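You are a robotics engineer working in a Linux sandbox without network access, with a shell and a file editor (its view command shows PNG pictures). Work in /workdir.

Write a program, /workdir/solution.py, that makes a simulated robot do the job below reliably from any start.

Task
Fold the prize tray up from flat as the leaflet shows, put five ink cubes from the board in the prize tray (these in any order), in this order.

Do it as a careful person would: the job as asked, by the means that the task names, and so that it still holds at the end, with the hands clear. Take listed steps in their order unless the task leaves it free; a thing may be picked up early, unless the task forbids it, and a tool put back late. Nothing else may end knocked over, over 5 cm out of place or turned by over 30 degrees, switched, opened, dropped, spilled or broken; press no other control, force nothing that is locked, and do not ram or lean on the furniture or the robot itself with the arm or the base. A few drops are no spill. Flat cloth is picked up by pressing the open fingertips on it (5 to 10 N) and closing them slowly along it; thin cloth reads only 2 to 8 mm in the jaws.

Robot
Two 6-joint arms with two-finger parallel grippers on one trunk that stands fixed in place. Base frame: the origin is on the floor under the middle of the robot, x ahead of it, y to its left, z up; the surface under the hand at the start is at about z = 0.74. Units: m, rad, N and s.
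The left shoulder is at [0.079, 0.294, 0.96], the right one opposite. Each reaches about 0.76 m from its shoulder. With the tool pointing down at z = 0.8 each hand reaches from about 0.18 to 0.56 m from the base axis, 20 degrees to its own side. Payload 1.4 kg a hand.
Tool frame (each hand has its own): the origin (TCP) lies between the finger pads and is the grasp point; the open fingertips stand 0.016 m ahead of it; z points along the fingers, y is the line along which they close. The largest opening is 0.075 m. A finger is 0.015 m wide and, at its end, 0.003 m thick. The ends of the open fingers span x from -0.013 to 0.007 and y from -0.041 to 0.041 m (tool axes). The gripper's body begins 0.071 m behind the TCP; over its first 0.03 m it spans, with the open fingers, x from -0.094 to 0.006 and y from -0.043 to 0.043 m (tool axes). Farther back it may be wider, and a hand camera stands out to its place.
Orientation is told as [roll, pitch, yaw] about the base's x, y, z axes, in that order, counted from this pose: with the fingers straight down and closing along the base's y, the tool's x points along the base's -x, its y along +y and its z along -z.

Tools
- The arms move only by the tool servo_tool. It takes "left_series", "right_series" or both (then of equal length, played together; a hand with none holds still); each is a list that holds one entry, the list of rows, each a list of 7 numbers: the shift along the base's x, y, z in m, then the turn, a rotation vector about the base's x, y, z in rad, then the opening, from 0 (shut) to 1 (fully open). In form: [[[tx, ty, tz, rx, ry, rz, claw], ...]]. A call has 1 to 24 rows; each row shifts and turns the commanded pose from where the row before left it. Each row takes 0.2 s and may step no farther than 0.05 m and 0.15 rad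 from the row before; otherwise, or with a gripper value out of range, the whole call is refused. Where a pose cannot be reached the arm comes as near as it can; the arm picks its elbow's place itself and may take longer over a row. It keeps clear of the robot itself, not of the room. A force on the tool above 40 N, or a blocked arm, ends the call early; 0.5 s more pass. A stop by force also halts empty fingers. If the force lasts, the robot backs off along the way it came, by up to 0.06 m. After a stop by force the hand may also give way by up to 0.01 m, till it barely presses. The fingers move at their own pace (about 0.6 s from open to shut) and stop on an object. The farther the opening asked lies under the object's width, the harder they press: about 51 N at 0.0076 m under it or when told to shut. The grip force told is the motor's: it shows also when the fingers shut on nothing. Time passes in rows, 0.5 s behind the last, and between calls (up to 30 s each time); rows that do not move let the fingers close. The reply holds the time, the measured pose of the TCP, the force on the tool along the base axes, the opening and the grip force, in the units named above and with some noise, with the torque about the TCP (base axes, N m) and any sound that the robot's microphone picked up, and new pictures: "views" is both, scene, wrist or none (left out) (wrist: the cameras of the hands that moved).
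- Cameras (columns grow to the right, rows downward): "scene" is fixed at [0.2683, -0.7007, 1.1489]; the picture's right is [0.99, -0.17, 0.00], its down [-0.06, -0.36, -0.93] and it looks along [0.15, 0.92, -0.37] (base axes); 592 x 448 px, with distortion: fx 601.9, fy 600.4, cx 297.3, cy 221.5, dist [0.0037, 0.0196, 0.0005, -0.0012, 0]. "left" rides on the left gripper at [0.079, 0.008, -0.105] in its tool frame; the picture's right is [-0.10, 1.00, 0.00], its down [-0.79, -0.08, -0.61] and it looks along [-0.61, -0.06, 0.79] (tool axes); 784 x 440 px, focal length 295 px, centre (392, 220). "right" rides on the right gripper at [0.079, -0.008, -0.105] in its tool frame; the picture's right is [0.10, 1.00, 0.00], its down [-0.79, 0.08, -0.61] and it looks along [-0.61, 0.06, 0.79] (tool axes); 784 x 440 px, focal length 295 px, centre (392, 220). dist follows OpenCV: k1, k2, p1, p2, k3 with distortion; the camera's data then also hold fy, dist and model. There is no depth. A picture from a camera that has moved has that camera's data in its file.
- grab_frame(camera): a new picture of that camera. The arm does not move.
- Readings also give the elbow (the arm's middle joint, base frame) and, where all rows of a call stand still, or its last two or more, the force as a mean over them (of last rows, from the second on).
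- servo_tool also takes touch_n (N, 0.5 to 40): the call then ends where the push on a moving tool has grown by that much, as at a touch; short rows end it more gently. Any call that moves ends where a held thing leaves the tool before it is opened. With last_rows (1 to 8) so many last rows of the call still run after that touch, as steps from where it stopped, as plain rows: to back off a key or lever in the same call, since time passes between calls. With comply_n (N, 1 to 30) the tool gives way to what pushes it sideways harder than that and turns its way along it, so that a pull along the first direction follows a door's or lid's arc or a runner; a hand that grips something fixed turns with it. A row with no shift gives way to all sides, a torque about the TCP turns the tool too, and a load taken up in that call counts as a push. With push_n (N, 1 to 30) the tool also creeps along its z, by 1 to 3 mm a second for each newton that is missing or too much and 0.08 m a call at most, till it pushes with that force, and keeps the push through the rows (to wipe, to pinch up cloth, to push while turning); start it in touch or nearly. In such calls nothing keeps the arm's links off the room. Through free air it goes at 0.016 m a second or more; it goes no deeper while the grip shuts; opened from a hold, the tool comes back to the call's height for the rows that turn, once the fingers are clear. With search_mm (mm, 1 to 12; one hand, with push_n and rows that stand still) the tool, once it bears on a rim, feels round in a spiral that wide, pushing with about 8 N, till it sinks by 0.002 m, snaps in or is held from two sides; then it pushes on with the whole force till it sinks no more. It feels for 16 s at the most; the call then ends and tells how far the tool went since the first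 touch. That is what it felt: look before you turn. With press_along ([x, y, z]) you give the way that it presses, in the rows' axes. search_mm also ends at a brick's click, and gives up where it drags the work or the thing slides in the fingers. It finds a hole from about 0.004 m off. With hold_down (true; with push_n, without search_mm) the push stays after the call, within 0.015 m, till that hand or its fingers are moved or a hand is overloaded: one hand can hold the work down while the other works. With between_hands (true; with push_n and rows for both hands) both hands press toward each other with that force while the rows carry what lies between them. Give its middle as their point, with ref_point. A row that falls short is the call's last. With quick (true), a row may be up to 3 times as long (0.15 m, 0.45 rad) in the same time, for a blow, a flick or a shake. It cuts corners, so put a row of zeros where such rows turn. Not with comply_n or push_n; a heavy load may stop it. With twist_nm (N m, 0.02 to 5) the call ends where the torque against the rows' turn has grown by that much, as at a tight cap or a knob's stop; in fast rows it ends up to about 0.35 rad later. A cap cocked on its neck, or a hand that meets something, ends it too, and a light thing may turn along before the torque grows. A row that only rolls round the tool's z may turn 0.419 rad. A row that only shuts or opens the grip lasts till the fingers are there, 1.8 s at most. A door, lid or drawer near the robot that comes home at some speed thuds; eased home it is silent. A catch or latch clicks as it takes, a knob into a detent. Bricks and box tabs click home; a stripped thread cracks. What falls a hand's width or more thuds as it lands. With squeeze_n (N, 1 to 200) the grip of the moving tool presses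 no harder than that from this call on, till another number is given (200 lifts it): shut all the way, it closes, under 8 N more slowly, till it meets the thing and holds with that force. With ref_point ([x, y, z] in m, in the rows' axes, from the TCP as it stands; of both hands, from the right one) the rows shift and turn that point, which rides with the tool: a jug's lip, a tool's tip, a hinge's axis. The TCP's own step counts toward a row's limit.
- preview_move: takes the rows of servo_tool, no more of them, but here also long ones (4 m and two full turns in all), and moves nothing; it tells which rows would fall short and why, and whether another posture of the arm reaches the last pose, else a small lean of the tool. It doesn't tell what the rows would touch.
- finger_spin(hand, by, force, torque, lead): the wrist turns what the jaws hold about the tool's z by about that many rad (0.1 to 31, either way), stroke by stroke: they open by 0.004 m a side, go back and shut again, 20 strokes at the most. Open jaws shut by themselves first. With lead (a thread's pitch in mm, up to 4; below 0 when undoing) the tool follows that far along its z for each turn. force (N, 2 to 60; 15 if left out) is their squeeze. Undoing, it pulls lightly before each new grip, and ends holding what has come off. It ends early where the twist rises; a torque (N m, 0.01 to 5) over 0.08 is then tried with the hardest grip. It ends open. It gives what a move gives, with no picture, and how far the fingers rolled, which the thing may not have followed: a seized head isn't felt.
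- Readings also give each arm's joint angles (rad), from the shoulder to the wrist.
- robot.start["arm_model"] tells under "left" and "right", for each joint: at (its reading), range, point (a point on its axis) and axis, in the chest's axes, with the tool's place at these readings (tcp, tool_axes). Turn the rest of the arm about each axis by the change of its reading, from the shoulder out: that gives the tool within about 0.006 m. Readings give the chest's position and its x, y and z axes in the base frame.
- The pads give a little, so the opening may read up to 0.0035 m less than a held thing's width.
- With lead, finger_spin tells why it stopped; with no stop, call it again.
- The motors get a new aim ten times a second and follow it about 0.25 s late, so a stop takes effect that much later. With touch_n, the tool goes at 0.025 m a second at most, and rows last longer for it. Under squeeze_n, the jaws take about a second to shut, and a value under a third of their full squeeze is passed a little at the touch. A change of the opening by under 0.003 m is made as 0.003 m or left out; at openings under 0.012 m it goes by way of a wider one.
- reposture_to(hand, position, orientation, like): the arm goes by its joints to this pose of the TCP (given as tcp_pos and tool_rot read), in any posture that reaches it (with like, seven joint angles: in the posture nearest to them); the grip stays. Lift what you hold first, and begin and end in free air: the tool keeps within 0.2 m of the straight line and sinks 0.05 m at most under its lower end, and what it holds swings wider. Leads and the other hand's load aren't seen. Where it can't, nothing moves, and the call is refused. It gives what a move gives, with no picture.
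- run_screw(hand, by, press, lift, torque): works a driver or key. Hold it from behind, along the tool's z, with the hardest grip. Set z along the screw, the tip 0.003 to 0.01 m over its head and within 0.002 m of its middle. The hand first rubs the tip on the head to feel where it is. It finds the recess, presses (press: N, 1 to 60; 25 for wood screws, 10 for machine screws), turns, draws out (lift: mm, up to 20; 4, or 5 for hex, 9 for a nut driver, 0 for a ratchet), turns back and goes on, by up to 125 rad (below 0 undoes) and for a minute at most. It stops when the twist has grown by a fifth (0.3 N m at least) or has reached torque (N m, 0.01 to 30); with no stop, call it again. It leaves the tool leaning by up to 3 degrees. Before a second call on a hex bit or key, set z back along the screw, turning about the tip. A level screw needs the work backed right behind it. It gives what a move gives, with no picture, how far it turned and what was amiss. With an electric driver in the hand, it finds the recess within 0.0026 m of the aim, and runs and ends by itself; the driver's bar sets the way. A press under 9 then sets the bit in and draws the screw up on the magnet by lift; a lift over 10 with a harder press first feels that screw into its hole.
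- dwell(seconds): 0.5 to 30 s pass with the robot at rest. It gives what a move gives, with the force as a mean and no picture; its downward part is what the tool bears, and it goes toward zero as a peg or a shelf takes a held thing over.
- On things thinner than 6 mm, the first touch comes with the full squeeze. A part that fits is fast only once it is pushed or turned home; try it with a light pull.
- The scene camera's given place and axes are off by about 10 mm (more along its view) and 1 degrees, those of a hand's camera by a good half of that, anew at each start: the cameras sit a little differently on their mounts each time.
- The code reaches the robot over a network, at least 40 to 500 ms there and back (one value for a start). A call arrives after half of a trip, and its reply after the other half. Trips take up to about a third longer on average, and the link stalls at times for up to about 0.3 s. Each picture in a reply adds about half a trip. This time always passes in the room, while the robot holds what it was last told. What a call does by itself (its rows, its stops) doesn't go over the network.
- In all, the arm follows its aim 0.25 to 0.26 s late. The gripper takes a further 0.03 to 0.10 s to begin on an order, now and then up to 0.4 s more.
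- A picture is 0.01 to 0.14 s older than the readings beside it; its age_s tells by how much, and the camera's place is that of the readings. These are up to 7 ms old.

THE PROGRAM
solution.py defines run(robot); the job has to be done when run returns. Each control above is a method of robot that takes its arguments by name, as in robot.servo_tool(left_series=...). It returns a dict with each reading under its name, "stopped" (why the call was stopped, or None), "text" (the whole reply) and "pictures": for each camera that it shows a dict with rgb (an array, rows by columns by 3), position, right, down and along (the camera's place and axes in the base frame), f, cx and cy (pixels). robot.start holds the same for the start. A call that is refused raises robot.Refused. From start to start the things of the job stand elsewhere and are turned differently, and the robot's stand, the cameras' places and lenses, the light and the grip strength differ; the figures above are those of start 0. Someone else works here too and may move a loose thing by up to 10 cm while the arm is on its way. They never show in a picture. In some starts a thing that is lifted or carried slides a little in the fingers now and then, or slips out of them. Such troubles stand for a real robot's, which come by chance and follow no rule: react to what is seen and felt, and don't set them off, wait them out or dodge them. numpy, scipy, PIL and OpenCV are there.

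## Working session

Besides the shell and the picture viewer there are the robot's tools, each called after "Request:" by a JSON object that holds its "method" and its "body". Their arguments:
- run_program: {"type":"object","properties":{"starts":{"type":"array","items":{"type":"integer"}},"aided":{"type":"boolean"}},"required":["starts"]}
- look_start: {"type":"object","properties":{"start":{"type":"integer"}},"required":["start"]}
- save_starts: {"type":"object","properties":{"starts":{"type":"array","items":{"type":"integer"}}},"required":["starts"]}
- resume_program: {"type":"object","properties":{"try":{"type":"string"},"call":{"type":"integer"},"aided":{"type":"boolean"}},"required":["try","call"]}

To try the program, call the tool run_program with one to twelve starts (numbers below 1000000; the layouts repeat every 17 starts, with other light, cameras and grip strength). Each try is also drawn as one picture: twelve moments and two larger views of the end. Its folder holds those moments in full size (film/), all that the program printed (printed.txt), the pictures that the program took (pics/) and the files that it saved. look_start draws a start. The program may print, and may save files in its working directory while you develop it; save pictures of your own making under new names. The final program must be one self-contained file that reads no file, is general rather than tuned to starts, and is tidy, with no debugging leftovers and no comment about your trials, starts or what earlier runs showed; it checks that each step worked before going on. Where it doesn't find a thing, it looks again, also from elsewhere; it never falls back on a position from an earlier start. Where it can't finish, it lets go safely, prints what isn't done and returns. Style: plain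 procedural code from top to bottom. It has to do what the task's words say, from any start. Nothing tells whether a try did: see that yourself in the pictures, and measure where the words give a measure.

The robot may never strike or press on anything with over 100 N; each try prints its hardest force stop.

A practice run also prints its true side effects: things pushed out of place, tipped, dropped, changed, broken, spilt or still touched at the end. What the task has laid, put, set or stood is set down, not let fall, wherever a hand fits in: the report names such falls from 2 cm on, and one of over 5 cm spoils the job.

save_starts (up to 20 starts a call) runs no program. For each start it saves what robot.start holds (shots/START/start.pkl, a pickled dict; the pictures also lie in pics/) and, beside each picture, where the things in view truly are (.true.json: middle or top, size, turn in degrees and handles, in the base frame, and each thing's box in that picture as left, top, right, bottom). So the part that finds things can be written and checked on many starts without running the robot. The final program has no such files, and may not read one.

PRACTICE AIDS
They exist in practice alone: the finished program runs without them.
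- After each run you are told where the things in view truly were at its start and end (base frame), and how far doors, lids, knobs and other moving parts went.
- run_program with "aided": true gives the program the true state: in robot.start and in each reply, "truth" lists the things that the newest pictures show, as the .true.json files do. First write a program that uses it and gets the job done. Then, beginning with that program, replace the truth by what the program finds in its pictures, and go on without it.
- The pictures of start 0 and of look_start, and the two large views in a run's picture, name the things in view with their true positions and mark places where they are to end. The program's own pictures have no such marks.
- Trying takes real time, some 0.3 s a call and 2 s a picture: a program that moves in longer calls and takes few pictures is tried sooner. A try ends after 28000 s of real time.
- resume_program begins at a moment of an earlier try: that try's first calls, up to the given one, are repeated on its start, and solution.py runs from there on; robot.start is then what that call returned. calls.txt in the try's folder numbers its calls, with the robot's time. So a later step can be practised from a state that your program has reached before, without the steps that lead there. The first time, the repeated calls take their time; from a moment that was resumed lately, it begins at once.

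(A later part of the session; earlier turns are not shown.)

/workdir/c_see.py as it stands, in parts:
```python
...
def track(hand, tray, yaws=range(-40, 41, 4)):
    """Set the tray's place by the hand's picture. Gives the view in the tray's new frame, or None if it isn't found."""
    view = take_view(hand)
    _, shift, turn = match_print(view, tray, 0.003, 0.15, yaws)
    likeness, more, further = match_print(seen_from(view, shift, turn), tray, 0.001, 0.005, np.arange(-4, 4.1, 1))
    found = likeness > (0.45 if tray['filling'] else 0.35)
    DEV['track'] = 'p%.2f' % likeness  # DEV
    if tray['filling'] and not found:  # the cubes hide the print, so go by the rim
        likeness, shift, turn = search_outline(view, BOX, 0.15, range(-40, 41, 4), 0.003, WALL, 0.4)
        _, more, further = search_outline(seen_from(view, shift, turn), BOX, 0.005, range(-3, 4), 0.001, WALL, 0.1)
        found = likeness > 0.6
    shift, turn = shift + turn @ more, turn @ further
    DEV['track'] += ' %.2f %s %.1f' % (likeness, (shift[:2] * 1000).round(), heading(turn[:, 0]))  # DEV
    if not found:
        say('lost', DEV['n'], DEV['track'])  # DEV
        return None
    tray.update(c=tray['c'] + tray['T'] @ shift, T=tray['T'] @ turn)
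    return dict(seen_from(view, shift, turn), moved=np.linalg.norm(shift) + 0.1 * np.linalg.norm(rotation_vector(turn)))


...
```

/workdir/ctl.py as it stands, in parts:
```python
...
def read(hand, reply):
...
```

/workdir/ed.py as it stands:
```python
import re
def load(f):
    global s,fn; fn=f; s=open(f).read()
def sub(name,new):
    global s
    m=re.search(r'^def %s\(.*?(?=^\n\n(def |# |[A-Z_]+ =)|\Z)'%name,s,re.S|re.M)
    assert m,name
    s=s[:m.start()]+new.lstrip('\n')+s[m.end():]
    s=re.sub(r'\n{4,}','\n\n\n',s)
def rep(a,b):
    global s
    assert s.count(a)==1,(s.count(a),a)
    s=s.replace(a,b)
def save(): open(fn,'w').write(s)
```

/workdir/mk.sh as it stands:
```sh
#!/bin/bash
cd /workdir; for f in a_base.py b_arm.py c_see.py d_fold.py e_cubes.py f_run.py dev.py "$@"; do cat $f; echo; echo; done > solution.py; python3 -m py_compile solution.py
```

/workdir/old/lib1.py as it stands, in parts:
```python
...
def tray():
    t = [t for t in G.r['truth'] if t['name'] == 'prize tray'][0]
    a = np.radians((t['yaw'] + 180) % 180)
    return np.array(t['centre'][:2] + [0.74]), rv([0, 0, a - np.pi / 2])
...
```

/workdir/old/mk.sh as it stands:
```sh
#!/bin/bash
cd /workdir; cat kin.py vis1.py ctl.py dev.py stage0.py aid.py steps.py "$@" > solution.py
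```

Request:
{"method": "resume_program", "body": {"try": "070_start52", "call": 671, "aided": true}}

```text
start 52: the program ran to its end; ended at 1562 s after 147 calls; force stops 0; side effects: ink cube was let fall 4 cm into its place; picture: runs/072_start52/film.png
truly, at the start (base frame, m): prize tray middle [0.468, 0.127, 0.741], turned -110.0 degrees; ink cube middle [0.38, -0.225, 0.76], turned -102.0 degrees; prize tray inside top [0.471, 0.126, 0.742], turned -110.0 degrees; ink cube middle [0.469, -0.158, 0.76], turned -101.0 degrees; ink cube middle [0.39, -0.147, 0.76], turned -94.0 degrees; ink cube middle [0.544, -0.207, 0.76], turned -93.0 degrees; ink cube middle [0.459, -0.235, 0.76], turned -95.0 degrees; board middle [0.464, -0.196, 0.745], turned -97.0 degrees; prize tray right front ear middle [0.347, 0.042, 0.741], turned to 0.0 degrees (shut 90.0, open 0.0); prize tray right inner wall middle [0.411, -0.029, 0.741], turned to 0.0 degrees (shut 90.0, open 0.0); prize tray right wall top middle [0.419, -0.006, 0.741], turned to 0.0 degrees (shut 90.0, open 0.0); prize tray front wall middle [0.387, 0.157, 0.741], turned to 0.0 degrees (shut 90.0, open 0.0); prize tray right outer wall middle [0.428, 0.017, 0.741], turned to 0.0 degrees (shut 90.0, open 0.0); prize tray right back ear middle [0.506, -0.015, 0.741], turned to 0.0 degrees (shut 90.0, open 0.0); prize tray left front ear middle [0.43, 0.27, 0.741], turned to 0.0 degrees (shut 90.0, open 0.0); prize tray back wall middle [0.548, 0.098, 0.741], turned to 0.0 degrees (shut 90.0, open 0.0)
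truly, at the end (base frame, m): prize tray middle [0.392, 0.095, 0.741], turned 91.0 degrees; ink cube middle [0.414, 0.144, 0.752], turned 1.0 degrees; prize tray inside top [0.388, 0.094, 0.742], turned 91.0 degrees; ink cube middle [0.372, 0.145, 0.752], turned 91.0 degrees; ink cube middle [0.414, 0.098, 0.752], turned 1.0 degrees; ink cube middle [0.365, 0.098, 0.752], turned 3.0 degrees; ink cube middle [0.412, 0.051, 0.752], turned 0.0 degrees; prize tray right wall top middle [0.391, 0.188, 0.785], turned to 88.3 degrees (shut 90.0, open 0.0); prize tray right back ear middle [0.355, 0.188, 0.762], turned to 89.6 degrees (shut 90.0, open 0.0); prize tray right outer wall middle [0.391, 0.191, 0.763], turned to 89.4 degrees (shut 90.0, open 0.0); prize tray right inner wall middle [0.391, 0.186, 0.764], turned to 91.9 degrees (shut 90.0, open 0.0); prize tray right front ear middle [0.426, 0.189, 0.761], turned to 89.6 degrees (shut 90.0, open 0.0); leaf-stamped t-shirt middle [0.548, -0.456, 0.77], its own corners (two of the hem, then the upper outer ends) [[0.567, -0.408, 0.742], [0.562, -0.473, 0.741], [0.565, -0.54, 0.741], [0.509, -0.394, 0.741]], the middle of its top edge [0.537, -0.509, 0.767], 21% lying open; board middle [0.464, -0.196, 0.745], turned -97.0 degrees; prize tray back wall middle [0.329, 0.093, 0.763], turned to 89.4 degrees (shut 90.0, open 0.0); prize tray front wall middle [0.456, 0.096, 0.763], turned to 90.6 degrees (shut 90.0, open 0.0)
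truly, parts that move: prize tray right front ear turns from 90 (shut) to 0 (open) degrees: 0 at the start, -9 to 148.7 on the way, 89.6 at the end; prize tray right inner wall turns from 90 (shut) to 0 (open) degrees: 0 at the start, -0.1 to 106.8 on the way, 91.9 at the end; prize tray right wall top turns from 90 (shut) to 0 (open) degrees: 0 at the start, -3.5 to 113.5 on the way, 88.3 at the end; prize tray front wall turns from 90 (shut) to 0 (open) degrees: 0 at the start, 0 to 141.8 on the way, 90.6 at the end; prize tray right outer wall turns from 90 (shut) to 0 (open) degrees: 0 at the start, -0.3 to 90.5 on the way, 89.4 at the end; prize tray right back ear turns from 90 (shut) to 0 (open) degrees: 0 at the start, -22 to 156.3 on the way, 89.6 at the end; prize tray left front ear turns from 90 (shut) to 0 (open) degrees: 0 at the start, -9 to 152.7 on the way, 89.6 at the end; prize tray back wall turns from 90 (shut) to 0 (open) degrees: 0 at the start, 0 to 147.1 on the way, 89.4 at the end
Trying again, as the right hand cannot reach a place that it needs.
```

```bash
cd /workdir; grep -vE " (gripped|lifted|over|down|risen|at cube) " runs/072_start52/out.txt | sed -E 's/ e [0-9,-]+ F [0-9,-]+//' | cut -c1-200
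```

```text
inside p0.84 0.84 [ 1. -1.] -0.2 []
inside p0.84 0.84 [-1.  0.] 0.2 []
inside p0.81 0.81 [1. 0.] -0.0 []
inside p0.68 0.68 [-0. -0.] -0.2 []
677 cubes [[378.0, -221.0, 31.0, 70.0], [387.0, -145.0, 30.0, 66.0], [457.0, -231.0, 30.0, 48.0], [466.0, -154.0, 31.0, 31.0]]
678 cubes [[378.0, -221.0, 31.0, 70.0], [387.0, -145.0, 30.0, 66.0], [457.0, -231.0, 30.0, 48.0], [466.0, -154.0, 31.0, 31.0], [542.0, -205.0, 31.0, 37.0]]
plan left 0.198 22 [ 0.387 -0.145  0.03 ] -93.778 [-0.024 -0.048  0.022] 1.32
680 cube [ 389.387 -142.655   28.338] [ 387.469 -144.722   30.018] 0.58
tray p0.78 0.78 [-1. -2.] 0.1
690 low l at -25,-47,16 w31.7 H0  | 392,95,91 419,143,31 469,-158,30 380,-225,30 544,-207,30 459,-235,30
693 opened l at -19,-47,7 w41.8 H0  | 392,95,91 414,144,22 469,-158,30 380,-225,30 544,-207,30 459,-235,30
plan right 0.222 22 [ 0.378 -0.221  0.031] -11.863 [ 0.024 -0.048  0.022] 91.457
696 cube [ 378.57  -222.366   28.636] [ 377.982 -221.302   30.852] 0.611
tray p0.47 0.47 [ 2. -1.] 0.2
704 TESTDROP r at 9,12,74 w0.0   | 392,95,91 414,144,22 376,98,22 469,-158,30 544,-207,30 459,-235,30
707 low r at 27,-49,13 w0.0   | 392,95,91 414,144,22 376,98,22 469,-158,30 544,-207,30 459,-235,30
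708 low r at 25,-48,13 w0.0   | 392,95,91 414,144,22 376,98,22 469,-158,30 544,-207,30 459,-235,30
inside p0.54 0.54 [-0.  3.] -0.2 [[-22.0, -49.0, 23.0], [17.0, -3.0, 23.0]]
inside p0.50 0.50 [-0.  0.] 0.1 [[-22.0, -49.0, 23.0], [17.0, -3.0, 23.0]]
inside p0.49 0.49 [ 0. -0.] -0.1 [[-22.0, -49.0, 23.0], [17.0, -3.0, 23.0]]
inside p0.48 0.48 [-0. -0.] -0.0 [[-22.0, -49.0, 23.0], [17.0, -3.0, 23.0]]
reseat [ 0.017 -0.003  0.023]
plan left 0.35 0 [0.373 0.1   0.023] -88.156 [ 0.024 -0.048  0.022] 1.515
716 cube [374.387 100.905  22.724] [372.634  99.554  23.256] 0.701
tray p0.45 0.77 [-6.  0.] 0.0
726 low l at 27,-48,14 w31.9 H1  | 392,95,91 414,144,22 371,142,29 469,-158,30 544,-207,30 459,-235,30
727 low l at 25,-51,14 w31.9 H1  | 392,95,91 414,144,22 371,143,28 469,-158,30 544,-207,30 459,-235,30
730 opened l at 26,-55,7 w42.0 H1  | 392,95,91 414,144,22 372,145,22 469,-158,30 544,-207,30 459,-235,30
inside p0.58 0.58 [7. 1.] -0.1 [[-22.0, -49.0, 23.0], [20.0, -50.0, 24.0]]
inside p0.53 0.53 [-1. -0.] 0.4 [[-22.0, -49.0, 23.0], [20.0, -50.0, 24.0]]
inside p0.52 0.52 [1. 0.] -0.1 [[-22.0, -49.0, 23.0], [20.0, -50.0, 24.0]]
inside p0.49 0.49 [-1. -1.] -0.3 [[-22.0, -49.0, 23.0], [20.0, -50.0, 24.0]]
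737 cubes [[457.0, -231.0, 30.0, 42.0], [466.0, -154.0, 31.0, 29.0]]
738 cubes [[457.0, -231.0, 30.0, 42.0], [466.0, -154.0, 31.0, 29.0], [542.0, -205.0, 32.0, 35.0]]
plan right 0.222 22 [ 0.457 -0.231  0.03 ] -5.088 [-0.024  0.     0.022] 91.44
739 cube [ 458.081 -233.868   29.922] [ 457.407 -231.31    29.754] 0.506
tray p0.62 0.62 [ 1. -3.] -0.0
749 low r at -25,-2,17 w31.7   | 392,95,91 414,144,22 372,145,22 417,100,29 544,-207,30 469,-158,30
750 low r at -26,1,13 w31.7   | 392,95,91 414,144,22 372,145,22 416,99,25 544,-207,30 469,-158,30
753 opened r at -24,3,7 w41.8   | 392,95,91 414,144,22 372,145,22 415,98,22 544,-207,30 469,-158,30
plan right 0.28 12 [ 0.466 -0.154  0.031] -10.832 [0.024 0.    0.022] 91.394
755 cube [ 467.873 -156.292   31.298] [ 465.87  -154.408   31.172] 0.384
tray p0.49 0.49 [ 0. -0.] 0.2
CRASH               ~~~~~~^^^^^^^^^^^^^^^^^^^^^^^^^^^^^^^^^^^^^^^^^^^^^^^^
  File "solution.py", line 1419, in put_in
    elif view['moved'] < 0.012 and set_down(hand, slot, R):
                                   ~~~~~~~~^^^^^^^^^^^^^^^
  File "solution.py", line 1598, in set_down
    glide(hand, [(np.r_[DROPS[DEV['sets']], CARRY_HEIGHT],), (None, None, 0.04), (), (), (None, None, 0.0), (), ()], tag='TESTDROP')
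    ~~~~~^^^^^^^^^^^^^^^^^^^^^^^^^^^^^^^^^^^^^^^^^^^^^^^^^^^^^^^^^^^^^^^^^^^^^^^^^^^^^^^^^^^^^^^^^^^^^^^^^^^^^^^^^^^^^^^^^^^^^^^^^^^
  File "solution.py", line 244, in glide
    rows, states = plan_rows(hand, way, at, step, turn, mode)
                   ~~~~~~~~~^^^^^^^^^^^^^^^^^^^^^^^^^^^^^^^^^
  File "solution.py", line 226, in plan_rows
    raise ValueError('the %s hand cannot reach a place that it needs' % hand['name'])
ValueError: the right hand cannot reach a place that it needs

766 low r at 467,-155,27 w31.7   | 392,95,91 414,144,22 372,145,22 414,98,22 469,-159,41t1 544,-207,30
767 low r at 468,-158,22 w31.7   | 392,95,91 414,144,22 372,145,22 414,98,22 468,-160,36 544,-207,30
770 opened r at 467,-158,17 w41.8   | 392,95,91 414,144,22 372,145,22 414,98,22 468,-160,30 544,-207,30
dropped [-0.7, 1.0, -1.7]
inside p0.49 0.49 [-0.  3.] -0.3 [[-22.0, -49.0, 23.0], [-21.0, -3.0, 23.0], [21.0, -50.0, 24.0]]
inside p0.46 0.46 [-1. -0.] 0.5 [[-22.0, -49.0, 23.0], [-21.0, -3.0, 23.0], [21.0, -50.0, 24.0]]
inside p0.38 0.75 [-3.  1.] -1.0 [[-22.0, -49.0, 23.0], [-21.0, -3.0, 23.0], [21.0, -50.0, 24.0]]
inside p0.42 0.70 [ 0. -1.] 1.0 [[-22.0, -49.0, 23.0], [-21.0, -3.0, 23.0], [21.0, -50.0, 24.0]]
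779 cubes [[465.0, -157.0, 32.0, 30.0]]
780 cubes [[465.0, -157.0, 32.0, 30.0], [542.0, -205.0, 32.0, 36.0]]
plan right 0.28 12 [ 0.465 -0.157  0.032] -11.957 [0.024 0.    0.022] 91.832
781 cube [ 466.059 -156.753   31.519] [ 465.052 -157.158   31.559] 0.373
tray p0.48 0.48 [ 4. -3.] 0.0
791 low r at 23,-0,22 w31.7   | 392,95,91 414,144,22 372,145,22 414,98,22 368,99,34t1 544,-207,30
792 low r at 25,3,10 w31.7   | 392,95,91 414,144,22 372,145,22 414,98,22 364,98,22t1 544,-207,30
795 opened r at 25,2,10 w41.8   | 392,95,91 414,144,22 372,145,22 414,98,22 365,98,22 544,-207,30
plan right 0.28 12 [ 0.542 -0.205  0.032] -3.056 [-0.024  0.048  0.022] 91.849
797 cube [ 542.548 -204.272   32.398] [ 541.555 -205.252   32.03 ] 0.394
tray p0.51 0.51 [-0. -0.] -0.2
807 low r at -24,49,16 w31.7   | 392,95,91 414,144,22 372,145,22 414,98,22 365,98,22 415,53,29
808 low r at -23,48,14 w31.7   | 392,95,91 414,144,22 372,145,22 414,98,22 365,98,22 415,53,26
811 opened r at -20,47,10 w41.8   | 392,95,91 414,144,22 372,145,22 414,98,22 365,98,22 414,51,22
inside p0.35 0.71 [-8.  3.] 0.0 [[-14.0, -48.0, 24.0], [-13.0, -2.0, 23.0], [-10.0, 44.0, 24.0], [28.0, -50.0, 24.0], [36.0, -4.0, 25.0]]
DONE 814
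817 away l at 392,90,123 w73.9 H1  | 392,95,91 414,144,22 372,145,22 414,98,22 365,98,22 412,51,22
```

```bash
cd /workdir && python3 - <<'EOF'
exec(open('ed.py').read())
load('c_see.py')
rep("found = likeness > (0.45 if tray['filling'] else 0.35)","found = likeness > (0.45 if tray['filling'] and np.linalg.norm(shift) > 0.012 else 0.35)")
save()
EOF
./mk.sh
```

```text
(no output)
```

Request:
{"method": "run_program", "body": {"starts": [51,53,55,56,75,59,60,61,63,65,66,67], "aided": true}}

```text
start 51: the program ran to its end; ended at 2085 s after 886 calls; force stops 4, the hardest at 40 N; side effects: none; picture: runs/073_start51/film.png
truly, at the start (base frame, m): prize tray middle [0.366, 0.193, 0.741], turned -110.0 degrees; ink cube middle [0.405, -0.149, 0.76], turned -88.0 degrees; prize tray inside top [0.369, 0.191, 0.742], turned -110.0 degrees; ink cube middle [0.405, -0.071, 0.76], turned -94.0 degrees; ink cube middle [0.325, -0.071, 0.76], turned -87.0 degrees; ink cube middle [0.325, -0.149, 0.76], turned -95.0 degrees; ink cube middle [0.485, -0.11, 0.76], turned -86.0 degrees; board middle [0.405, -0.11, 0.745], turned -90.0 degrees; prize tray right outer wall middle [0.326, 0.082, 0.741], turned to 0.0 degrees (shut 90.0, open 0.0); prize tray right wall top middle [0.318, 0.059, 0.741], turned to 0.0 degrees (shut 90.0, open 0.0); prize tray right front ear middle [0.246, 0.107, 0.741], turned to 0.0 degrees (shut 90.0, open 0.0); prize tray right inner wall middle [0.31, 0.036, 0.741], turned to 0.0 degrees (shut 90.0, open 0.0); prize tray right back ear middle [0.404, 0.05, 0.741], turned to 0.0 degrees (shut 90.0, open 0.0); prize tray front wall middle [0.285, 0.222, 0.741], turned to 0.0 degrees (shut 90.0, open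 0.0); leaf-stamped t-shirt middle [0.448, -0.356, 0.77], its own corners (two of the hem, then the upper outer ends) [[0.467, -0.308, 0.742], [0.462, -0.373, 0.741], [0.465, -0.44, 0.741], [0.409, -0.294, 0.741]], the middle of its top edge [0.437, -0.409, 0.767], 21% lying open; prize tray back wall middle [0.446, 0.164, 0.741], turned to 0.0 degrees (shut 90.0, open 0.0)
truly, at the end (base frame, m): prize tray middle [0.376, 0.179, 0.741], turned 91.0 degrees; ink cube middle [0.404, 0.23, 0.752], turned -89.0 degrees; prize tray inside top [0.372, 0.179, 0.742], turned 91.0 degrees; ink cube middle [0.349, 0.228, 0.752], turned -90.0 degrees; ink cube middle [0.398, 0.181, 0.752], turned -88.0 degrees; ink cube middle [0.352, 0.182, 0.752], turned 1.0 degrees; ink cube middle [0.398, 0.134, 0.752], turned -16.0 degrees; prize tray right wall top middle [0.374, 0.272, 0.785], turned to 86.2 degrees (shut 90.0, open 0.0); prize tray right outer wall middle [0.374, 0.275, 0.763], turned to 89.4 degrees (shut 90.0, open 0.0); prize tray right inner wall middle [0.374, 0.27, 0.764], turned to 92.8 degrees (shut 90.0, open 0.0); leaf-stamped t-shirt middle [0.448, -0.356, 0.77], its own corners (two of the hem, then the upper outer ends) [[0.467, -0.308, 0.742], [0.462, -0.373, 0.741], [0.465, -0.44, 0.741], [0.409, -0.294, 0.741]], the middle of its top edge [0.437, -0.409, 0.767], 21% lying open; prize tray back wall middle [0.312, 0.177, 0.763], turned to 89.4 degrees (shut 90.0, open 0.0); prize tray front wall middle [0.439, 0.18, 0.763], turned to 90.6 degrees (shut 90.0, open 0.0); folded yellow t-shirt middle [0.4, -0.665, 0.771], turned -89.0 degrees; folded yellow t-shirt middle [0.41, -0.661, 0.75], turned -91.0 degrees; prize tray left wall top middle [0.378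, 0.085, 0.785], turned to 94.6 degrees (shut 90.0, open 0.0)
truly, parts that move: prize tray right outer wall turns from 90 (shut) to 0 (open) degrees: 0 at the start, -0.3 to 90.4 on the way, 89.4 at the end; prize tray right wall top turns from 90 (shut) to 0 (open) degrees: 0 at the start, -2.1 to 102.5 on the way, 86.2 at the end; prize tray right front ear turns from 90 (shut) to 0 (open) degrees: 0 at the start, -5.8 to 147.2 on the way, 89.6 at the end; prize tray right inner wall turns from 90 (shut) to 0 (open) degrees: 0 at the start, -0.2 to 107.4 on the way, 92.8 at the end; prize tray right back ear turns from 90 (shut) to 0 (open) degrees: 0 at the start, -22.5 to 156.2 on the way, 89.6 at the end; prize tray front wall turns from 90 (shut) to 0 (open) degrees: 0 at the start, 0 to 140.2 on the way, 90.6 at the end; prize tray back wall turns from 90 (shut) to 0 (open) degrees: 0 at the start, 0 to 147.3 on the way, 89.4 at the end; prize tray left outer wall turns from 90 (shut) to 0 (open) degrees: 0 at the start, -0.2 to 90.7 on the way, 89.4 at the end
The tray is folded and latched, and the five ink cubes are in it.

start 53: the program ran to its end; ended at 1378 s after 601 calls; force stops 0; side effects: none; picture: runs/073_start53/film.png
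truly, at the start (base frame, m): prize tray middle [0.391, 0.155, 0.741], turned -103.0 degrees; ink cube middle [0.546, -0.113, 0.76], turned 92.0 degrees; prize tray inside top [0.395, 0.154, 0.742], turned -103.0 degrees; ink cube middle [0.466, -0.123, 0.76], turned 99.0 degrees; ink cube middle [0.392, -0.172, 0.76], turned 101.0 degrees; ink cube middle [0.476, -0.201, 0.76], turned 93.0 degrees; ink cube middle [0.556, -0.19, 0.76], turned 100.0 degrees; board middle [0.471, -0.162, 0.745], turned 97.0 degrees; prize tray right front ear middle [0.282, 0.056, 0.741], turned to 0.0 degrees (shut 90.0, open 0.0); prize tray front wall middle [0.308, 0.174, 0.741], turned to 0.0 degrees (shut 90.0, open 0.0); prize tray right inner wall middle [0.353, -0.007, 0.741], turned to 0.0 degrees (shut 90.0, open 0.0); prize tray right outer wall middle [0.365, 0.04, 0.741], turned to 0.0 degrees (shut 90.0, open 0.0); prize tray right wall top middle [0.359, 0.016, 0.741], turned to 0.0 degrees (shut 90.0, open 0.0); leaf-stamped t-shirt middle [0.498, -0.406, 0.77], its own corners (two of the hem, then the upper outer ends) [[0.517, -0.358, 0.742], [0.512, -0.423, 0.741], [0.515, -0.49, 0.741], [0.459, -0.344, 0.741]], the middle of its top edge [0.487, -0.459, 0.767], 21% lying open; prize tray right back ear middle [0.446, 0.017, 0.741], turned to 0.0 degrees (shut 90.0, open 0.0); prize tray left front ear middle [0.337, 0.292, 0.741], turned to 0.0 degrees (shut 90.0, open 0.0)
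truly, at the end (base frame, m): prize tray middle [0.379, 0.143, 0.741], turned 90.0 degrees; ink cube middle [0.399, 0.193, 0.752], turned 180.0 degrees; prize tray inside top [0.375, 0.143, 0.742], turned 90.0 degrees; ink cube middle [0.355, 0.196, 0.752], turned 180.0 degrees; ink cube middle [0.403, 0.145, 0.752], turned 161.0 degrees; ink cube middle [0.352, 0.146, 0.752], turned 178.0 degrees; ink cube middle [0.402, 0.097, 0.752], turned 178.0 degrees; prize tray right wall top middle [0.379, 0.236, 0.785], turned to 88.7 degrees (shut 90.0, open 0.0); prize tray right back ear middle [0.343, 0.236, 0.762], turned to 89.6 degrees (shut 90.0, open 0.0); prize tray right outer wall middle [0.379, 0.239, 0.763], turned to 89.4 degrees (shut 90.0, open 0.0); prize tray right inner wall middle [0.379, 0.234, 0.764], turned to 91.4 degrees (shut 90.0, open 0.0); leaf-stamped t-shirt middle [0.498, -0.406, 0.77], its own corners (two of the hem, then the upper outer ends) [[0.517, -0.358, 0.742], [0.512, -0.423, 0.741], [0.515, -0.49, 0.741], [0.459, -0.344, 0.741]], the middle of its top edge [0.487, -0.459, 0.767], 21% lying open; prize tray back wall middle [0.315, 0.143, 0.763], turned to 89.4 degrees (shut 90.0, open 0.0); prize tray front wall middle [0.442, 0.142, 0.763], turned to 90.6 degrees (shut 90.0, open 0.0); board middle [0.471, -0.162, 0.745], turned 97.0 degrees; prize tray left wall top middle [0.378, 0.049, 0.785], turned to 89.3 degrees (shut 90.0, open 0.0)
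truly, parts that move: prize tray right front ear turns from 90 (shut) to 0 (open) degrees: 0 at the start, -7.2 to 150 on the way, 89.6 at the end; prize tray front wall turns from 90 (shut) to 0 (open) degrees: 0 at the start, 0 to 140.9 on the way, 90.6 at the end; prize tray right inner wall turns from 90 (shut) to 0 (open) degrees: 0 at the start, -0.1 to 108.1 on the way, 91.4 at the end; prize tray right outer wall turns from 90 (shut) to 0 (open) degrees: 0 at the start, -0.3 to 90.5 on the way, 89.4 at the end; prize tray right wall top turns from 90 (shut) to 0 (open) degrees: 0 at the start, -0.6 to 111.3 on the way, 88.7 at the end; prize tray right back ear turns from 90 (shut) to 0 (open) degrees: 0 at the start, -17 to 154.7 on the way, 89.6 at the end; prize tray left front ear turns from 90 (shut) to 0 (open) degrees: 0 at the start, -7.2 to 151.2 on the way, 89.6 at the end; prize tray back wall turns from 90 (shut) to 0 (open) degrees: 0 at the start, 0 to 145.2 on the way, 89.4 at the end
The tray is folded and latched, and the five ink cubes are in it.

start 55: the program ran to its end; ended at 1654 s after 714 calls; force stops 6, the hardest at 40 N; side effects: none; picture: runs/073_start55/film.png
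truly, at the start (base frame, m): prize tray middle [0.336, 0.088, 0.741], turned -87.0 degrees; ink cube middle [0.404, -0.165, 0.76], turned -91.0 degrees; prize tray inside top [0.34, 0.088, 0.742], turned -87.0 degrees; ink cube middle [0.486, -0.2, 0.76], turned -83.0 degrees; ink cube middle [0.324, -0.169, 0.76], turned -84.0 degrees; ink cube middle [0.328, -0.247, 0.76], turned -92.0 degrees; ink cube middle [0.408, -0.243, 0.76], turned -85.0 degrees; prize tray front wall middle [0.25, 0.083, 0.741], turned to 0.0 degrees (shut 90.0, open 0.0); prize tray right front ear middle [0.259, -0.038, 0.741], turned to 0.0 degrees (shut 90.0, open 0.0); prize tray right outer wall middle [0.343, -0.03, 0.741], turned to 0.0 degrees (shut 90.0, open 0.0); prize tray right wall top middle [0.344, -0.054, 0.741], turned to 0.0 degrees (shut 90.0, open 0.0); prize tray right inner wall middle [0.345, -0.078, 0.741], turned to 0.0 degrees (shut 90.0, open 0.0); prize tray back wall middle [0.421, 0.093, 0.741], turned to 0.0 degrees (shut 90.0, open 0.0); prize tray left front ear middle [0.245, 0.204, 0.741], turned to 0.0 degrees (shut 90.0, open 0.0); prize tray right back ear middle [0.427, -0.028, 0.741], turned to 0.0 degrees (shut 90.0, open 0.0); prize tray left outer wall middle [0.329, 0.206, 0.741], turned to 0.0 degrees (shut 90.0, open 0.0)
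truly, at the end (base frame, m): prize tray middle [0.376, 0.09, 0.741], turned 91.0 degrees; ink cube middle [0.395, 0.142, 0.752], turned 1.0 degrees; prize tray inside top [0.372, 0.09, 0.742], turned 91.0 degrees; ink cube middle [0.349, 0.138, 0.752], turned 1.0 degrees; ink cube middle [0.399, 0.095, 0.752], turned 1.0 degrees; ink cube middle [0.349, 0.091, 0.752], turned 5.0 degrees; ink cube middle [0.398, 0.045, 0.752], turned 1.0 degrees; leaf-stamped t-shirt middle [0.448, -0.456, 0.77], its own corners (two of the hem, then the upper outer ends) [[0.467, -0.408, 0.742], [0.462, -0.473, 0.741], [0.465, -0.54, 0.741], [0.409, -0.394, 0.741]], the middle of its top edge [0.437, -0.509, 0.767], 21% lying open; prize tray right wall top middle [0.375, 0.184, 0.785], turned to 86.4 degrees (shut 90.0, open 0.0); prize tray right back ear middle [0.339, 0.183, 0.762], turned to 89.5 degrees (shut 90.0, open 0.0); prize tray right outer wall middle [0.375, 0.186, 0.763], turned to 89.4 degrees (shut 90.0, open 0.0); prize tray right inner wall middle [0.375, 0.181, 0.764], turned to 92.7 degrees (shut 90.0, open 0.0); board middle [0.406, -0.204, 0.745], turned -87.0 degrees; prize tray back wall middle [0.313, 0.089, 0.763], turned to 89.4 degrees (shut 90.0, open 0.0); prize tray front wall middle [0.44, 0.091, 0.763], turned to 90.1 degrees (shut 90.0, open 0.0); folded yellow t-shirt middle [0.4, -0.765, 0.771], turned -89.0 degrees
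truly, parts that move: prize tray front wall turns from 90 (shut) to 0 (open) degrees: 0 at the start, 0 to 142.1 on the way, 90.1 at the end; prize tray right front ear turns from 90 (shut) to 0 (open) degrees: 0 at the start, -9.7 to 146.3 on the way, 89.6 at the end; prize tray right outer wall turns from 90 (shut) to 0 (open) degrees: 0 at the start, -0.3 to 90.4 on the way, 89.4 at the end; prize tray right wall top turns from 90 (shut) to 0 (open) degrees: 0 at the start, -2.6 to 88.1 on the way, 86.4 at the end; prize tray right inner wall turns from 90 (shut) to 0 (open) degrees: 0 at the start, -0.1 to 108.4 on the way, 92.7 at the end; prize tray back wall turns from 90 (shut) to 0 (open) degrees: 0 at the start, 0 to 150.2 on the way, 89.4 at the end; prize tray left front ear turns from 90 (shut) to 0 (open) degrees: 0 at the start, -9.7 to 154.2 on the way, 89.6 at the end; prize tray right back ear turns from 90 (shut) to 0 (open) degrees: 0 at the start, -28.5 to 156.7 on the way, 89.5 at the end
The tray is folded and latched, and the five ink cubes are in it.

start 56: the program ran to its end; ended at 1840 s after 750 calls; force stops 2, the hardest at 40 N; side effects: none; picture: runs/073_start56/film.png
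truly, at the start (base frame, m): prize tray middle [0.428, 0.117, 0.741], turned -55.0 degrees; ink cube middle [0.399, -0.124, 0.76], turned -97.0 degrees; prize tray inside top [0.431, 0.119, 0.742], turned -55.0 degrees; ink cube middle [0.319, -0.12, 0.76], turned -90.0 degrees; ink cube middle [0.316, -0.198, 0.76], turned -98.0 degrees; ink cube middle [0.395, -0.202, 0.76], turned -91.0 degrees; ink cube middle [0.477, -0.167, 0.76], turned -89.0 degrees; prize tray left front ear middle [0.289, 0.168, 0.741], turned to 0.0 degrees (shut 90.0, open 0.0); prize tray front wall middle [0.357, 0.068, 0.741], turned to 0.0 degrees (shut 90.0, open 0.0); board middle [0.397, -0.163, 0.745], turned -93.0 degrees; prize tray left outer wall middle [0.36, 0.214, 0.741], turned to 0.0 degrees (shut 90.0, open 0.0); prize tray left wall top middle [0.346, 0.234, 0.741], turned to 0.0 degrees (shut 90.0, open 0.0); prize tray left inner wall middle [0.333, 0.253, 0.741], turned to 0.0 degrees (shut 90.0, open 0.0); prize tray right front ear middle [0.428, -0.03, 0.741], turned to 0.0 degrees (shut 90.0, open 0.0); prize tray left back ear middle [0.427, 0.264, 0.741], turned to 0.0 degrees (shut 90.0, open 0.0); prize tray right outer wall middle [0.495, 0.02, 0.741], turned to 0.0 degrees (shut 90.0, open 0.0)
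truly, at the end (base frame, m): prize tray middle [0.399, 0.146, 0.741], turned 89.0 degrees; ink cube middle [0.374, 0.196, 0.752], turned -91.0 degrees; prize tray inside top [0.395, 0.146, 0.742], turned 89.0 degrees; ink cube middle [0.421, 0.197, 0.752], turned -89.0 degrees; ink cube middle [0.374, 0.148, 0.752], turned -1.0 degrees; ink cube middle [0.423, 0.147, 0.752], turned 0.0 degrees; ink cube middle [0.419, 0.101, 0.752], turned 0.0 degrees; leaf-stamped t-shirt middle [0.448, -0.406, 0.77], its own corners (two of the hem, then the upper outer ends) [[0.467, -0.358, 0.742], [0.462, -0.423, 0.741], [0.465, -0.49, 0.741], [0.409, -0.344, 0.741]], the middle of its top edge [0.437, -0.459, 0.767], 21% lying open; prize tray right wall top middle [0.401, 0.24, 0.785], turned to 87.7 degrees (shut 90.0, open 0.0); prize tray right back ear middle [0.364, 0.24, 0.762], turned to 89.6 degrees (shut 90.0, open 0.0); prize tray right outer wall middle [0.401, 0.242, 0.763], turned to 89.4 degrees (shut 90.0, open 0.0); prize tray right inner wall middle [0.4, 0.238, 0.764], turned to 92.5 degrees (shut 90.0, open 0.0); prize tray back wall middle [0.336, 0.147, 0.763], turned to 89.4 degrees (shut 90.0, open 0.0); board middle [0.397, -0.163, 0.745], turned -93.0 degrees; prize tray front wall middle [0.463, 0.146, 0.763], turned to 90.6 degrees (shut 90.0, open 0.0); folded yellow t-shirt middle [0.4, -0.715, 0.771], turned -89.0 degrees
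truly, parts that move: prize tray left front ear turns from 90 (shut) to 0 (open) degrees: 0 at the start, -7.5 to 152.2 on the way, 89.6 at the end; prize tray front wall turns from 90 (shut) to 0 (open) degrees: 0 at the start, 0 to 141 on the way, 90.6 at the end; prize tray left outer wall turns from 90 (shut) to 0 (open) degrees: 0 at the start, -0.2 to 90.7 on the way, 89.4 at the end; prize tray left wall top turns from 90 (shut) to 0 (open) degrees: 0 at the start, -0.9 to 116 on the way, 92.6 at the end; prize tray left inner wall turns from 90 (shut) to 0 (open) degrees: 0 at the start, -0.2 to 108 on the way, 86.6 at the end; prize tray right front ear turns from 90 (shut) to 0 (open) degrees: 0 at the start, -7.5 to 147.8 on the way, 89.6 at the end; prize tray left back ear turns from 90 (shut) to 0 (open) degrees: 0 at the start, -21.3 to 148.1 on the way, 89.6 at the end; prize tray right outer wall turns from 90 (shut) to 0 (open) degrees: 0 at the start, -0.3 to 90.4 on the way, 89.4 at the end
Trying again, as only 3 ink cubes are seen in the tray.
The tray is folded and latched, and the five ink cubes are in it.

start 75: the program ran to its end; ended at 1815 s after 732 calls; force stops 1, the hardest at 40 N; side effects: none; picture: runs/073_start75/film.png
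truly, at the start (base frame, m): prize tray middle [0.531, 0.178, 0.741], turned -90.0 degrees; ink cube middle [0.51, -0.101, 0.76], turned -91.0 degrees; prize tray inside top [0.535, 0.178, 0.742], turned -90.0 degrees; ink cube middle [0.514, -0.023, 0.76], turned -97.0 degrees; ink cube middle [0.43, -0.097, 0.76], turned -98.0 degrees; ink cube middle [0.434, -0.019, 0.76], turned -90.0 degrees; ink cube middle [0.592, -0.065, 0.76], turned -89.0 degrees; prize tray front wall middle [0.445, 0.178, 0.741], turned to 0.0 degrees (shut 90.0, open 0.0); prize tray left front ear middle [0.447, 0.299, 0.741], turned to 0.0 degrees (shut 90.0, open 0.0); folded yellow t-shirt middle [0.5, -0.615, 0.771], turned -89.0 degrees; prize tray right front ear middle [0.447, 0.057, 0.741], turned to 0.0 degrees (shut 90.0, open 0.0); folded yellow t-shirt middle [0.51, -0.611, 0.75], turned -91.0 degrees; prize tray left outer wall middle [0.531, 0.296, 0.741], turned to 0.0 degrees (shut 90.0, open 0.0); prize tray right outer wall middle [0.531, 0.06, 0.741], turned to -0.0 degrees (shut 90.0, open 0.0); prize tray left wall top middle [0.531, 0.32, 0.741], turned to 0.0 degrees (shut 90.0, open 0.0); prize tray right wall top middle [0.531, 0.035, 0.741], turned to -0.0 degrees (shut 90.0, open 0.0)
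truly, at the end (base frame, m): prize tray middle [0.389, 0.215, 0.741], turned 88.0 degrees; ink cube middle [0.413, 0.263, 0.752], turned -2.0 degrees; prize tray inside top [0.385, 0.215, 0.742], turned 88.0 degrees; ink cube middle [0.366, 0.263, 0.752], turned -92.0 degrees; ink cube middle [0.412, 0.216, 0.752], turned -92.0 degrees; ink cube middle [0.41, 0.167, 0.752], turned -19.0 degrees; ink cube middle [0.355, 0.165, 0.752], turned -2.0 degrees; prize tray right wall top middle [0.393, 0.308, 0.785], turned to 88.7 degrees (shut 90.0, open 0.0); prize tray right back ear middle [0.356, 0.31, 0.762], turned to 89.5 degrees (shut 90.0, open 0.0); prize tray right outer wall middle [0.393, 0.311, 0.763], turned to 89.4 degrees (shut 90.0, open 0.0); prize tray right inner wall middle [0.392, 0.306, 0.764], turned to 91.3 degrees (shut 90.0, open 0.0); prize tray back wall middle [0.325, 0.217, 0.763], turned to 89.1 degrees (shut 90.0, open 0.0); prize tray front wall middle [0.452, 0.212, 0.763], turned to 90.1 degrees (shut 90.0, open 0.0); leaf-stamped t-shirt middle [0.548, -0.306, 0.77], its own corners (two of the hem, then the upper outer ends) [[0.567, -0.258, 0.742], [0.562, -0.323, 0.741], [0.565, -0.39, 0.741], [0.509, -0.244, 0.741]], the middle of its top edge [0.537, -0.359, 0.767], 21% lying open; prize tray left wall top middle [0.385, 0.121, 0.785], turned to 88.5 degrees (shut 90.0, open 0.0); prize tray left back ear middle [0.349, 0.123, 0.762], turned to 89.5 degrees (shut 90.0, open 0.0)
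truly, parts that move: prize tray front wall turns from 90 (shut) to 0 (open) degrees: 0 at the start, 0 to 138.4 on the way, 90.1 at the end; prize tray left front ear turns from 90 (shut) to 0 (open) degrees: 0 at the start, -2.6 to 148.3 on the way, 89.6 at the end; prize tray right front ear turns from 90 (shut) to 0 (open) degrees: 0 at the start, -2.6 to 151 on the way, 89.6 at the end; prize tray left outer wall turns from 90 (shut) to 0 (open) degrees: 0 at the start, -0.4 to 91.2 on the way, 89.4 at the end; prize tray right outer wall turns from 90 (shut) to 0 (open) degrees: -0 at the start, -0.3 to 90.3 on the way, 89.4 at the end; prize tray left wall top turns from 90 (shut) to 0 (open) degrees: 0 at the start, -3.2 to 132.4 on the way, 88.5 at the end; prize tray right wall top turns from 90 (shut) to 0 (open) degrees: -0 at the start, -1.2 to 123.1 on the way, 88.7 at the end; prize tray left inner wall turns from 90 (shut) to 0 (open) degrees: 0 at the start, -19.7 to 114.9 on the way, 90.6 at the end
The tray is folded and latched, and the five ink cubes are in it.

start 59: the program ran to its end; ended at 1264 s after 626 calls; force stops 1, the hardest at 40 N; side effects: none; picture: runs/073_start59/film.png
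truly, at the start (base frame, m): prize tray middle [0.364, 0.239, 0.741], turned 111.0 degrees; ink cube middle [0.378, -0.171, 0.76], turned -103.0 degrees; prize tray inside top [0.36, 0.238, 0.742], turned 111.0 degrees; ink cube middle [0.465, -0.155, 0.76], turned -101.0 degrees; ink cube middle [0.301, -0.15, 0.76], turned -110.0 degrees; ink cube middle [0.399, -0.096, 0.76], turned -109.0 degrees; ink cube middle [0.321, -0.075, 0.76], turned -102.0 degrees; board middle [0.388, -0.134, 0.745], turned -105.0 degrees; prize tray left outer wall middle [0.406, 0.129, 0.741], turned to 0.0 degrees (shut 90.0, open 0.0); prize tray left back ear middle [0.329, 0.096, 0.741], turned to 0.0 degrees (shut 90.0, open 0.0); prize tray left wall top middle [0.415, 0.106, 0.741], turned to 0.0 degrees (shut 90.0, open 0.0); prize tray back wall middle [0.284, 0.208, 0.741], turned to 0.0 degrees (shut 90.0, open 0.0); prize tray left inner wall middle [0.424, 0.084, 0.741], turned to 0.0 degrees (shut 90.0, open 0.0); prize tray left front ear middle [0.486, 0.157, 0.741], turned to 0.0 degrees (shut 90.0, open 0.0); prize tray front wall middle [0.444, 0.27, 0.741], turned to 0.0 degrees (shut 90.0, open 0.0); leaf-stamped t-shirt middle [0.448, -0.356, 0.77], its own corners (two of the hem, then the upper outer ends) [[0.467, -0.308, 0.742], [0.462, -0.373, 0.741], [0.465, -0.44, 0.741], [0.409, -0.294, 0.741]], the middle of its top edge [0.437, -0.409, 0.767], 21% lying open
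truly, at the end (base frame, m): prize tray middle [0.375, 0.172, 0.741], turned -90.0 degrees; ink cube middle [0.397, 0.221, 0.752], turned -90.0 degrees; prize tray inside top [0.379, 0.172, 0.742], turned -90.0 degrees; ink cube middle [0.35, 0.22, 0.752], turned -89.0 degrees; ink cube middle [0.395, 0.174, 0.752], turned -89.0 degrees; ink cube middle [0.348, 0.171, 0.752], turned 1.0 degrees; ink cube middle [0.397, 0.124, 0.752], turned 0.0 degrees; prize tray left front ear middle [0.297, 0.29, 0.761], turned to -28.2 degrees (shut 90.0, open 0.0); prize tray left wall top middle [0.374, 0.266, 0.785], turned to 87.1 degrees (shut 90.0, open 0.0); prize tray left outer wall middle [0.374, 0.268, 0.763], turned to 89.3 degrees (shut 90.0, open 0.0); prize tray left inner wall middle [0.374, 0.263, 0.764], turned to 92.3 degrees (shut 90.0, open 0.0); leaf-stamped t-shirt middle [0.448, -0.356, 0.77], its own corners (two of the hem, then the upper outer ends) [[0.467, -0.308, 0.742], [0.462, -0.373, 0.741], [0.465, -0.44, 0.741], [0.409, -0.294, 0.741]], the middle of its top edge [0.437, -0.409, 0.767], 21% lying open; prize tray front wall middle [0.311, 0.172, 0.763], turned to 88.6 degrees (shut 90.0, open 0.0); prize tray back wall middle [0.438, 0.172, 0.763], turned to 89.6 degrees (shut 90.0, open 0.0); folded yellow t-shirt middle [0.4, -0.665, 0.771], turned -89.0 degrees; folded yellow t-shirt middle [0.41, -0.661, 0.75], turned -91.0 degrees
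truly, parts that move: prize tray left outer wall turns from 90 (shut) to 0 (open) degrees: 0 at the start, -0.3 to 90.1 on the way, 89.3 at the end; prize tray left back ear turns from 90 (shut) to 0 (open) degrees: 0 at the start, -7 to 148.2 on the way, 89.5 at the end; prize tray left wall top turns from 90 (shut) to 0 (open) degrees: 0 at the start, -0.3 to 111.3 on the way, 87.1 at the end; prize tray back wall turns from 90 (shut) to 0 (open) degrees: 0 at the start, 0 to 140.8 on the way, 89.6 at the end; prize tray left inner wall turns from 90 (shut) to 0 (open) degrees: 0 at the start, -0.3 to 110 on the way, 92.3 at the end; prize tray left front ear turns from 90 (shut) to 0 (open) degrees: 0 at the start, -28.2 to 0.1 on the way, -28.2 at the end; prize tray front wall turns from 90 (shut) to 0 (open) degrees: 0 at the start, 0 to 147.6 on the way, 88.6 at the end; prize tray right outer wall turns from 90 (shut) to 0 (open) degrees: 0 at the start, -0.2 to 90.5 on the way, 89.4 at the end
The tray is folded and latched, and the five ink cubes are in it.

start 60: the program ran to its end; ended at 12663 s after 5371 calls; force stops 10, the hardest at 40 N; side effects: pz board was pushed out of place; picture: runs/073_start60/film.png
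truly, at the start (base frame, m): prize tray middle [0.386, 0.108, 0.741], turned -119.0 degrees; ink cube middle [0.306, -0.131, 0.76], turned 102.0 degrees; prize tray inside top [0.39, 0.106, 0.742], turned -119.0 degrees; ink cube middle [0.38, -0.082, 0.76], turned 100.0 degrees; ink cube middle [0.39, -0.159, 0.76], turned 94.0 degrees; ink cube middle [0.47, -0.148, 0.76], turned 101.0 degrees; ink cube middle [0.459, -0.071, 0.76], turned 93.0 degrees; prize tray front wall middle [0.312, 0.15, 0.741], turned to 0.0 degrees (shut 90.0, open 0.0); prize tray right front ear middle [0.253, 0.044, 0.741], turned to 0.0 degrees (shut 90.0, open 0.0); prize tray right outer wall middle [0.328, 0.005, 0.741], turned to 0.0 degrees (shut 90.0, open 0.0); prize tray right wall top middle [0.316, -0.016, 0.741], turned to 0.0 degrees (shut 90.0, open 0.0); prize tray right inner wall middle [0.305, -0.037, 0.741], turned to 0.0 degrees (shut 90.0, open 0.0); prize tray back wall middle [0.461, 0.066, 0.741], turned to 0.0 degrees (shut 90.0, open 0.0); prize tray left front ear middle [0.372, 0.255, 0.741], turned to 0.0 degrees (shut 90.0, open 0.0); prize tray left outer wall middle [0.444, 0.211, 0.741], turned to 0.0 degrees (shut 90.0, open 0.0); board middle [0.385, -0.12, 0.745], turned 98.0 degrees
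truly, at the end (base frame, m): prize tray middle [0.388, 0.174, 0.741], turned 88.0 degrees; ink cube middle [0.369, 0.228, 0.752], turned 89.0 degrees; prize tray inside top [0.384, 0.174, 0.742], turned 88.0 degrees; ink cube middle [0.411, 0.222, 0.752], turned 179.0 degrees; ink cube middle [0.364, 0.178, 0.752], turned 160.0 degrees; ink cube middle [0.437, -0.266, 0.755], turned 71.0 degrees; ink cube middle [0.36, -0.262, 0.75], turned 80.0 degrees; leaf-stamped t-shirt middle [0.448, -0.357, 0.77], its own corners (two of the hem, then the upper outer ends) [[0.466, -0.308, 0.742], [0.462, -0.373, 0.741], [0.465, -0.44, 0.741], [0.409, -0.294, 0.741]], the middle of its top edge [0.437, -0.409, 0.766], 20% lying open; prize tray right wall top middle [0.391, 0.268, 0.785], turned to 85.6 degrees (shut 90.0, open 0.0); prize tray right outer wall middle [0.391, 0.27, 0.763], turned to 89.4 degrees (shut 90.0, open 0.0); prize tray back wall middle [0.324, 0.176, 0.763], turned to 89.3 degrees (shut 90.0, open 0.0); folded yellow t-shirt middle [0.4, -0.665, 0.771], turned -89.0 degrees; prize tray front wall middle [0.451, 0.172, 0.763], turned to 90.6 degrees (shut 90.0, open 0.0); folded yellow t-shirt middle [0.41, -0.661, 0.75], turned -91.0 degrees; board middle [0.412, -0.144, 0.745], turned 58.0 degrees; prize tray left wall top middle [0.385, 0.081, 0.785], turned to 93.3 degrees (shut 90.0, open 0.0)
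truly, parts that move: prize tray front wall turns from 90 (shut) to 0 (open) degrees: 0 at the start, 0 to 139.9 on the way, 90.6 at the end; prize tray right front ear turns from 90 (shut) to 0 (open) degrees: 0 at the start, -5.2 to 152.6 on the way, 89.6 at the end; prize tray right outer wall turns from 90 (shut) to 0 (open) degrees: 0 at the start, -1.5 to 90.5 on the way, 89.4 at the end; prize tray right wall top turns from 90 (shut) to 0 (open) degrees: 0 at the start, -1.5 to 106.4 on the way, 85.6 at the end; prize tray right inner wall turns from 90 (shut) to 0 (open) degrees: 0 at the start, -0.7 to 121.4 on the way, 93.4 at the end; prize tray back wall turns from 90 (shut) to 0 (open) degrees: 0 at the start, 0 to 148.6 on the way, 89.3 at the end; prize tray left front ear turns from 90 (shut) to 0 (open) degrees: 0 at the start, -5.2 to 151.8 on the way, 89.6 at the end; prize tray left outer wall turns from 90 (shut) to 0 (open) degrees: 0 at the start, -0.3 to 90.5 on the way, 89.4 at the end
Trying again, as a long wall does not stay up.
Trying again, as a long wall does not stay up.
Trying again, as a long wall does not stay up.
Trying again, as only 1 ink cubes are seen in the tray.
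Trying again, as only 1 ink cubes are seen in the tray.
Trying again, as only 1 ink cubes are seen in the tray.
Trying again, as only 1 ink cubes are seen in the tray.
Trying again, as only 3 ink cubes are seen in the tray.
The tray is folded, but not all of the ink cubes are in it: only 3 ink cubes are seen in the tray.

start 61: the program ran to its end; ended at 1588 s after 792 calls; force stops 4, the hardest at 40 N; side effects: none; picture: runs/073_start61/film.png
truly, at the start (base frame, m): prize tray middle [0.492, 0.27, 0.741], turned -63.0 degrees; ink cube middle [0.444, -0.101, 0.76], turned -95.0 degrees; prize tray inside top [0.496, 0.272, 0.742], turned -63.0 degrees; ink cube middle [0.523, -0.023, 0.76], turned -94.0 degrees; ink cube middle [0.524, -0.101, 0.76], turned -88.0 degrees; ink cube middle [0.604, -0.061, 0.76], turned -86.0 degrees; ink cube middle [0.443, -0.023, 0.76], turned -87.0 degrees; prize tray front wall middle [0.416, 0.231, 0.741], turned to 0.0 degrees (shut 90.0, open 0.0); prize tray left front ear middle [0.362, 0.339, 0.741], turned to 0.0 degrees (shut 90.0, open 0.0); folded yellow t-shirt middle [0.5, -0.615, 0.771], turned -89.0 degrees; prize tray right front ear middle [0.474, 0.124, 0.741], turned to 0.0 degrees (shut 90.0, open 0.0); folded yellow t-shirt middle [0.51, -0.611, 0.75], turned -91.0 degrees; leaf-stamped t-shirt middle [0.548, -0.306, 0.77], its own corners (two of the hem, then the upper outer ends) [[0.567, -0.258, 0.742], [0.562, -0.323, 0.741], [0.565, -0.39, 0.741], [0.509, -0.244, 0.741]], the middle of its top edge [0.537, -0.359, 0.767], 21% lying open; prize tray left outer wall middle [0.438, 0.375, 0.741], turned to 0.0 degrees (shut 90.0, open 0.0); prize tray left wall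 top middle [0.427, 0.397, 0.741], turned to 0.0 degrees (shut 90.0, open 0.0); prize tray right outer wall middle [0.547, 0.166, 0.741], turned to 0.0 degrees (shut 90.0, open 0.0)
truly, at the end (base frame, m): prize tray middle [0.404, 0.232, 0.741], turned 89.0 degrees; ink cube middle [0.427, 0.285, 0.752], turned -2.0 degrees; prize tray inside top [0.4, 0.232, 0.742], turned 89.0 degrees; ink cube middle [0.383, 0.28, 0.752], turned -92.0 degrees; ink cube middle [0.43, 0.233, 0.752], turned -90.0 degrees; ink cube middle [0.427, 0.186, 0.752], turned -18.0 degrees; ink cube middle [0.377, 0.188, 0.752], turned 0.0 degrees; prize tray right wall top middle [0.406, 0.326, 0.785], turned to 90.5 degrees (shut 90.0, open 0.0); prize tray right back ear middle [0.37, 0.327, 0.761], turned to 89.6 degrees (shut 90.0, open 0.0); prize tray right outer wall middle [0.406, 0.328, 0.763], turned to 89.4 degrees (shut 90.0, open 0.0); prize tray right inner wall middle [0.406, 0.323, 0.763], turned to 88.6 degrees (shut 90.0, open 0.0); prize tray back wall middle [0.341, 0.234, 0.763], turned to 90.3 degrees (shut 90.0, open 0.0); prize tray front wall middle [0.468, 0.231, 0.763], turned to 89.4 degrees (shut 90.0, open 0.0); prize tray left wall top middle [0.402, 0.138, 0.785], turned to 90.6 degrees (shut 90.0, open 0.0); leaf-stamped t-shirt middle [0.548, -0.306, 0.77], its own corners (two of the hem, then the upper outer ends) [[0.567, -0.258, 0.742], [0.562, -0.323, 0.741], [0.565, -0.39, 0.741], [0.509, -0.244, 0.741]], the middle of its top edge [0.537, -0.359, 0.767], 21% lying open; prize tray left back ear middle [0.366, 0.139, 0.761], turned to 89.6 degrees (shut 90.0, open 0.0)
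truly, parts that move: prize tray front wall turns from 90 (shut) to 0 (open) degrees: 0 at the start, 0 to 141.7 on the way, 89.4 at the end; prize tray left front ear turns from 90 (shut) to 0 (open) degrees: 0 at the start, -10.4 to 151.4 on the way, 89.5 at the end; prize tray right front ear turns from 90 (shut) to 0 (open) degrees: 0 at the start, -10.4 to 145.8 on the way, 89.5 at the end; prize tray left outer wall turns from 90 (shut) to 0 (open) degrees: 0 at the start, -0.3 to 92 on the way, 89.4 at the end; prize tray left wall top turns from 90 (shut) to 0 (open) degrees: 0 at the start, -2.9 to 106.1 on the way, 90.6 at the end; prize tray right outer wall turns from 90 (shut) to 0 (open) degrees: 0 at the start, -0.3 to 90.5 on the way, 89.4 at the end; prize tray right wall top turns from 90 (shut) to 0 (open) degrees: 0 at the start, -0.3 to 92.1 on the way, 90.5 at the end; prize tray back wall turns from 90 (shut) to 0 (open) degrees: 0 at the start, 0 to 145.4 on the way, 90.3 at the end
Trying again, as the tray does not come into clear view.
The tray is folded and latched, and the five ink cubes are in it.

start 63: the program ran to its end; ended at 1318 s after 650 calls; force stops 4, the hardest at 40 N; side effects: none; picture: runs/073_start63/film.png
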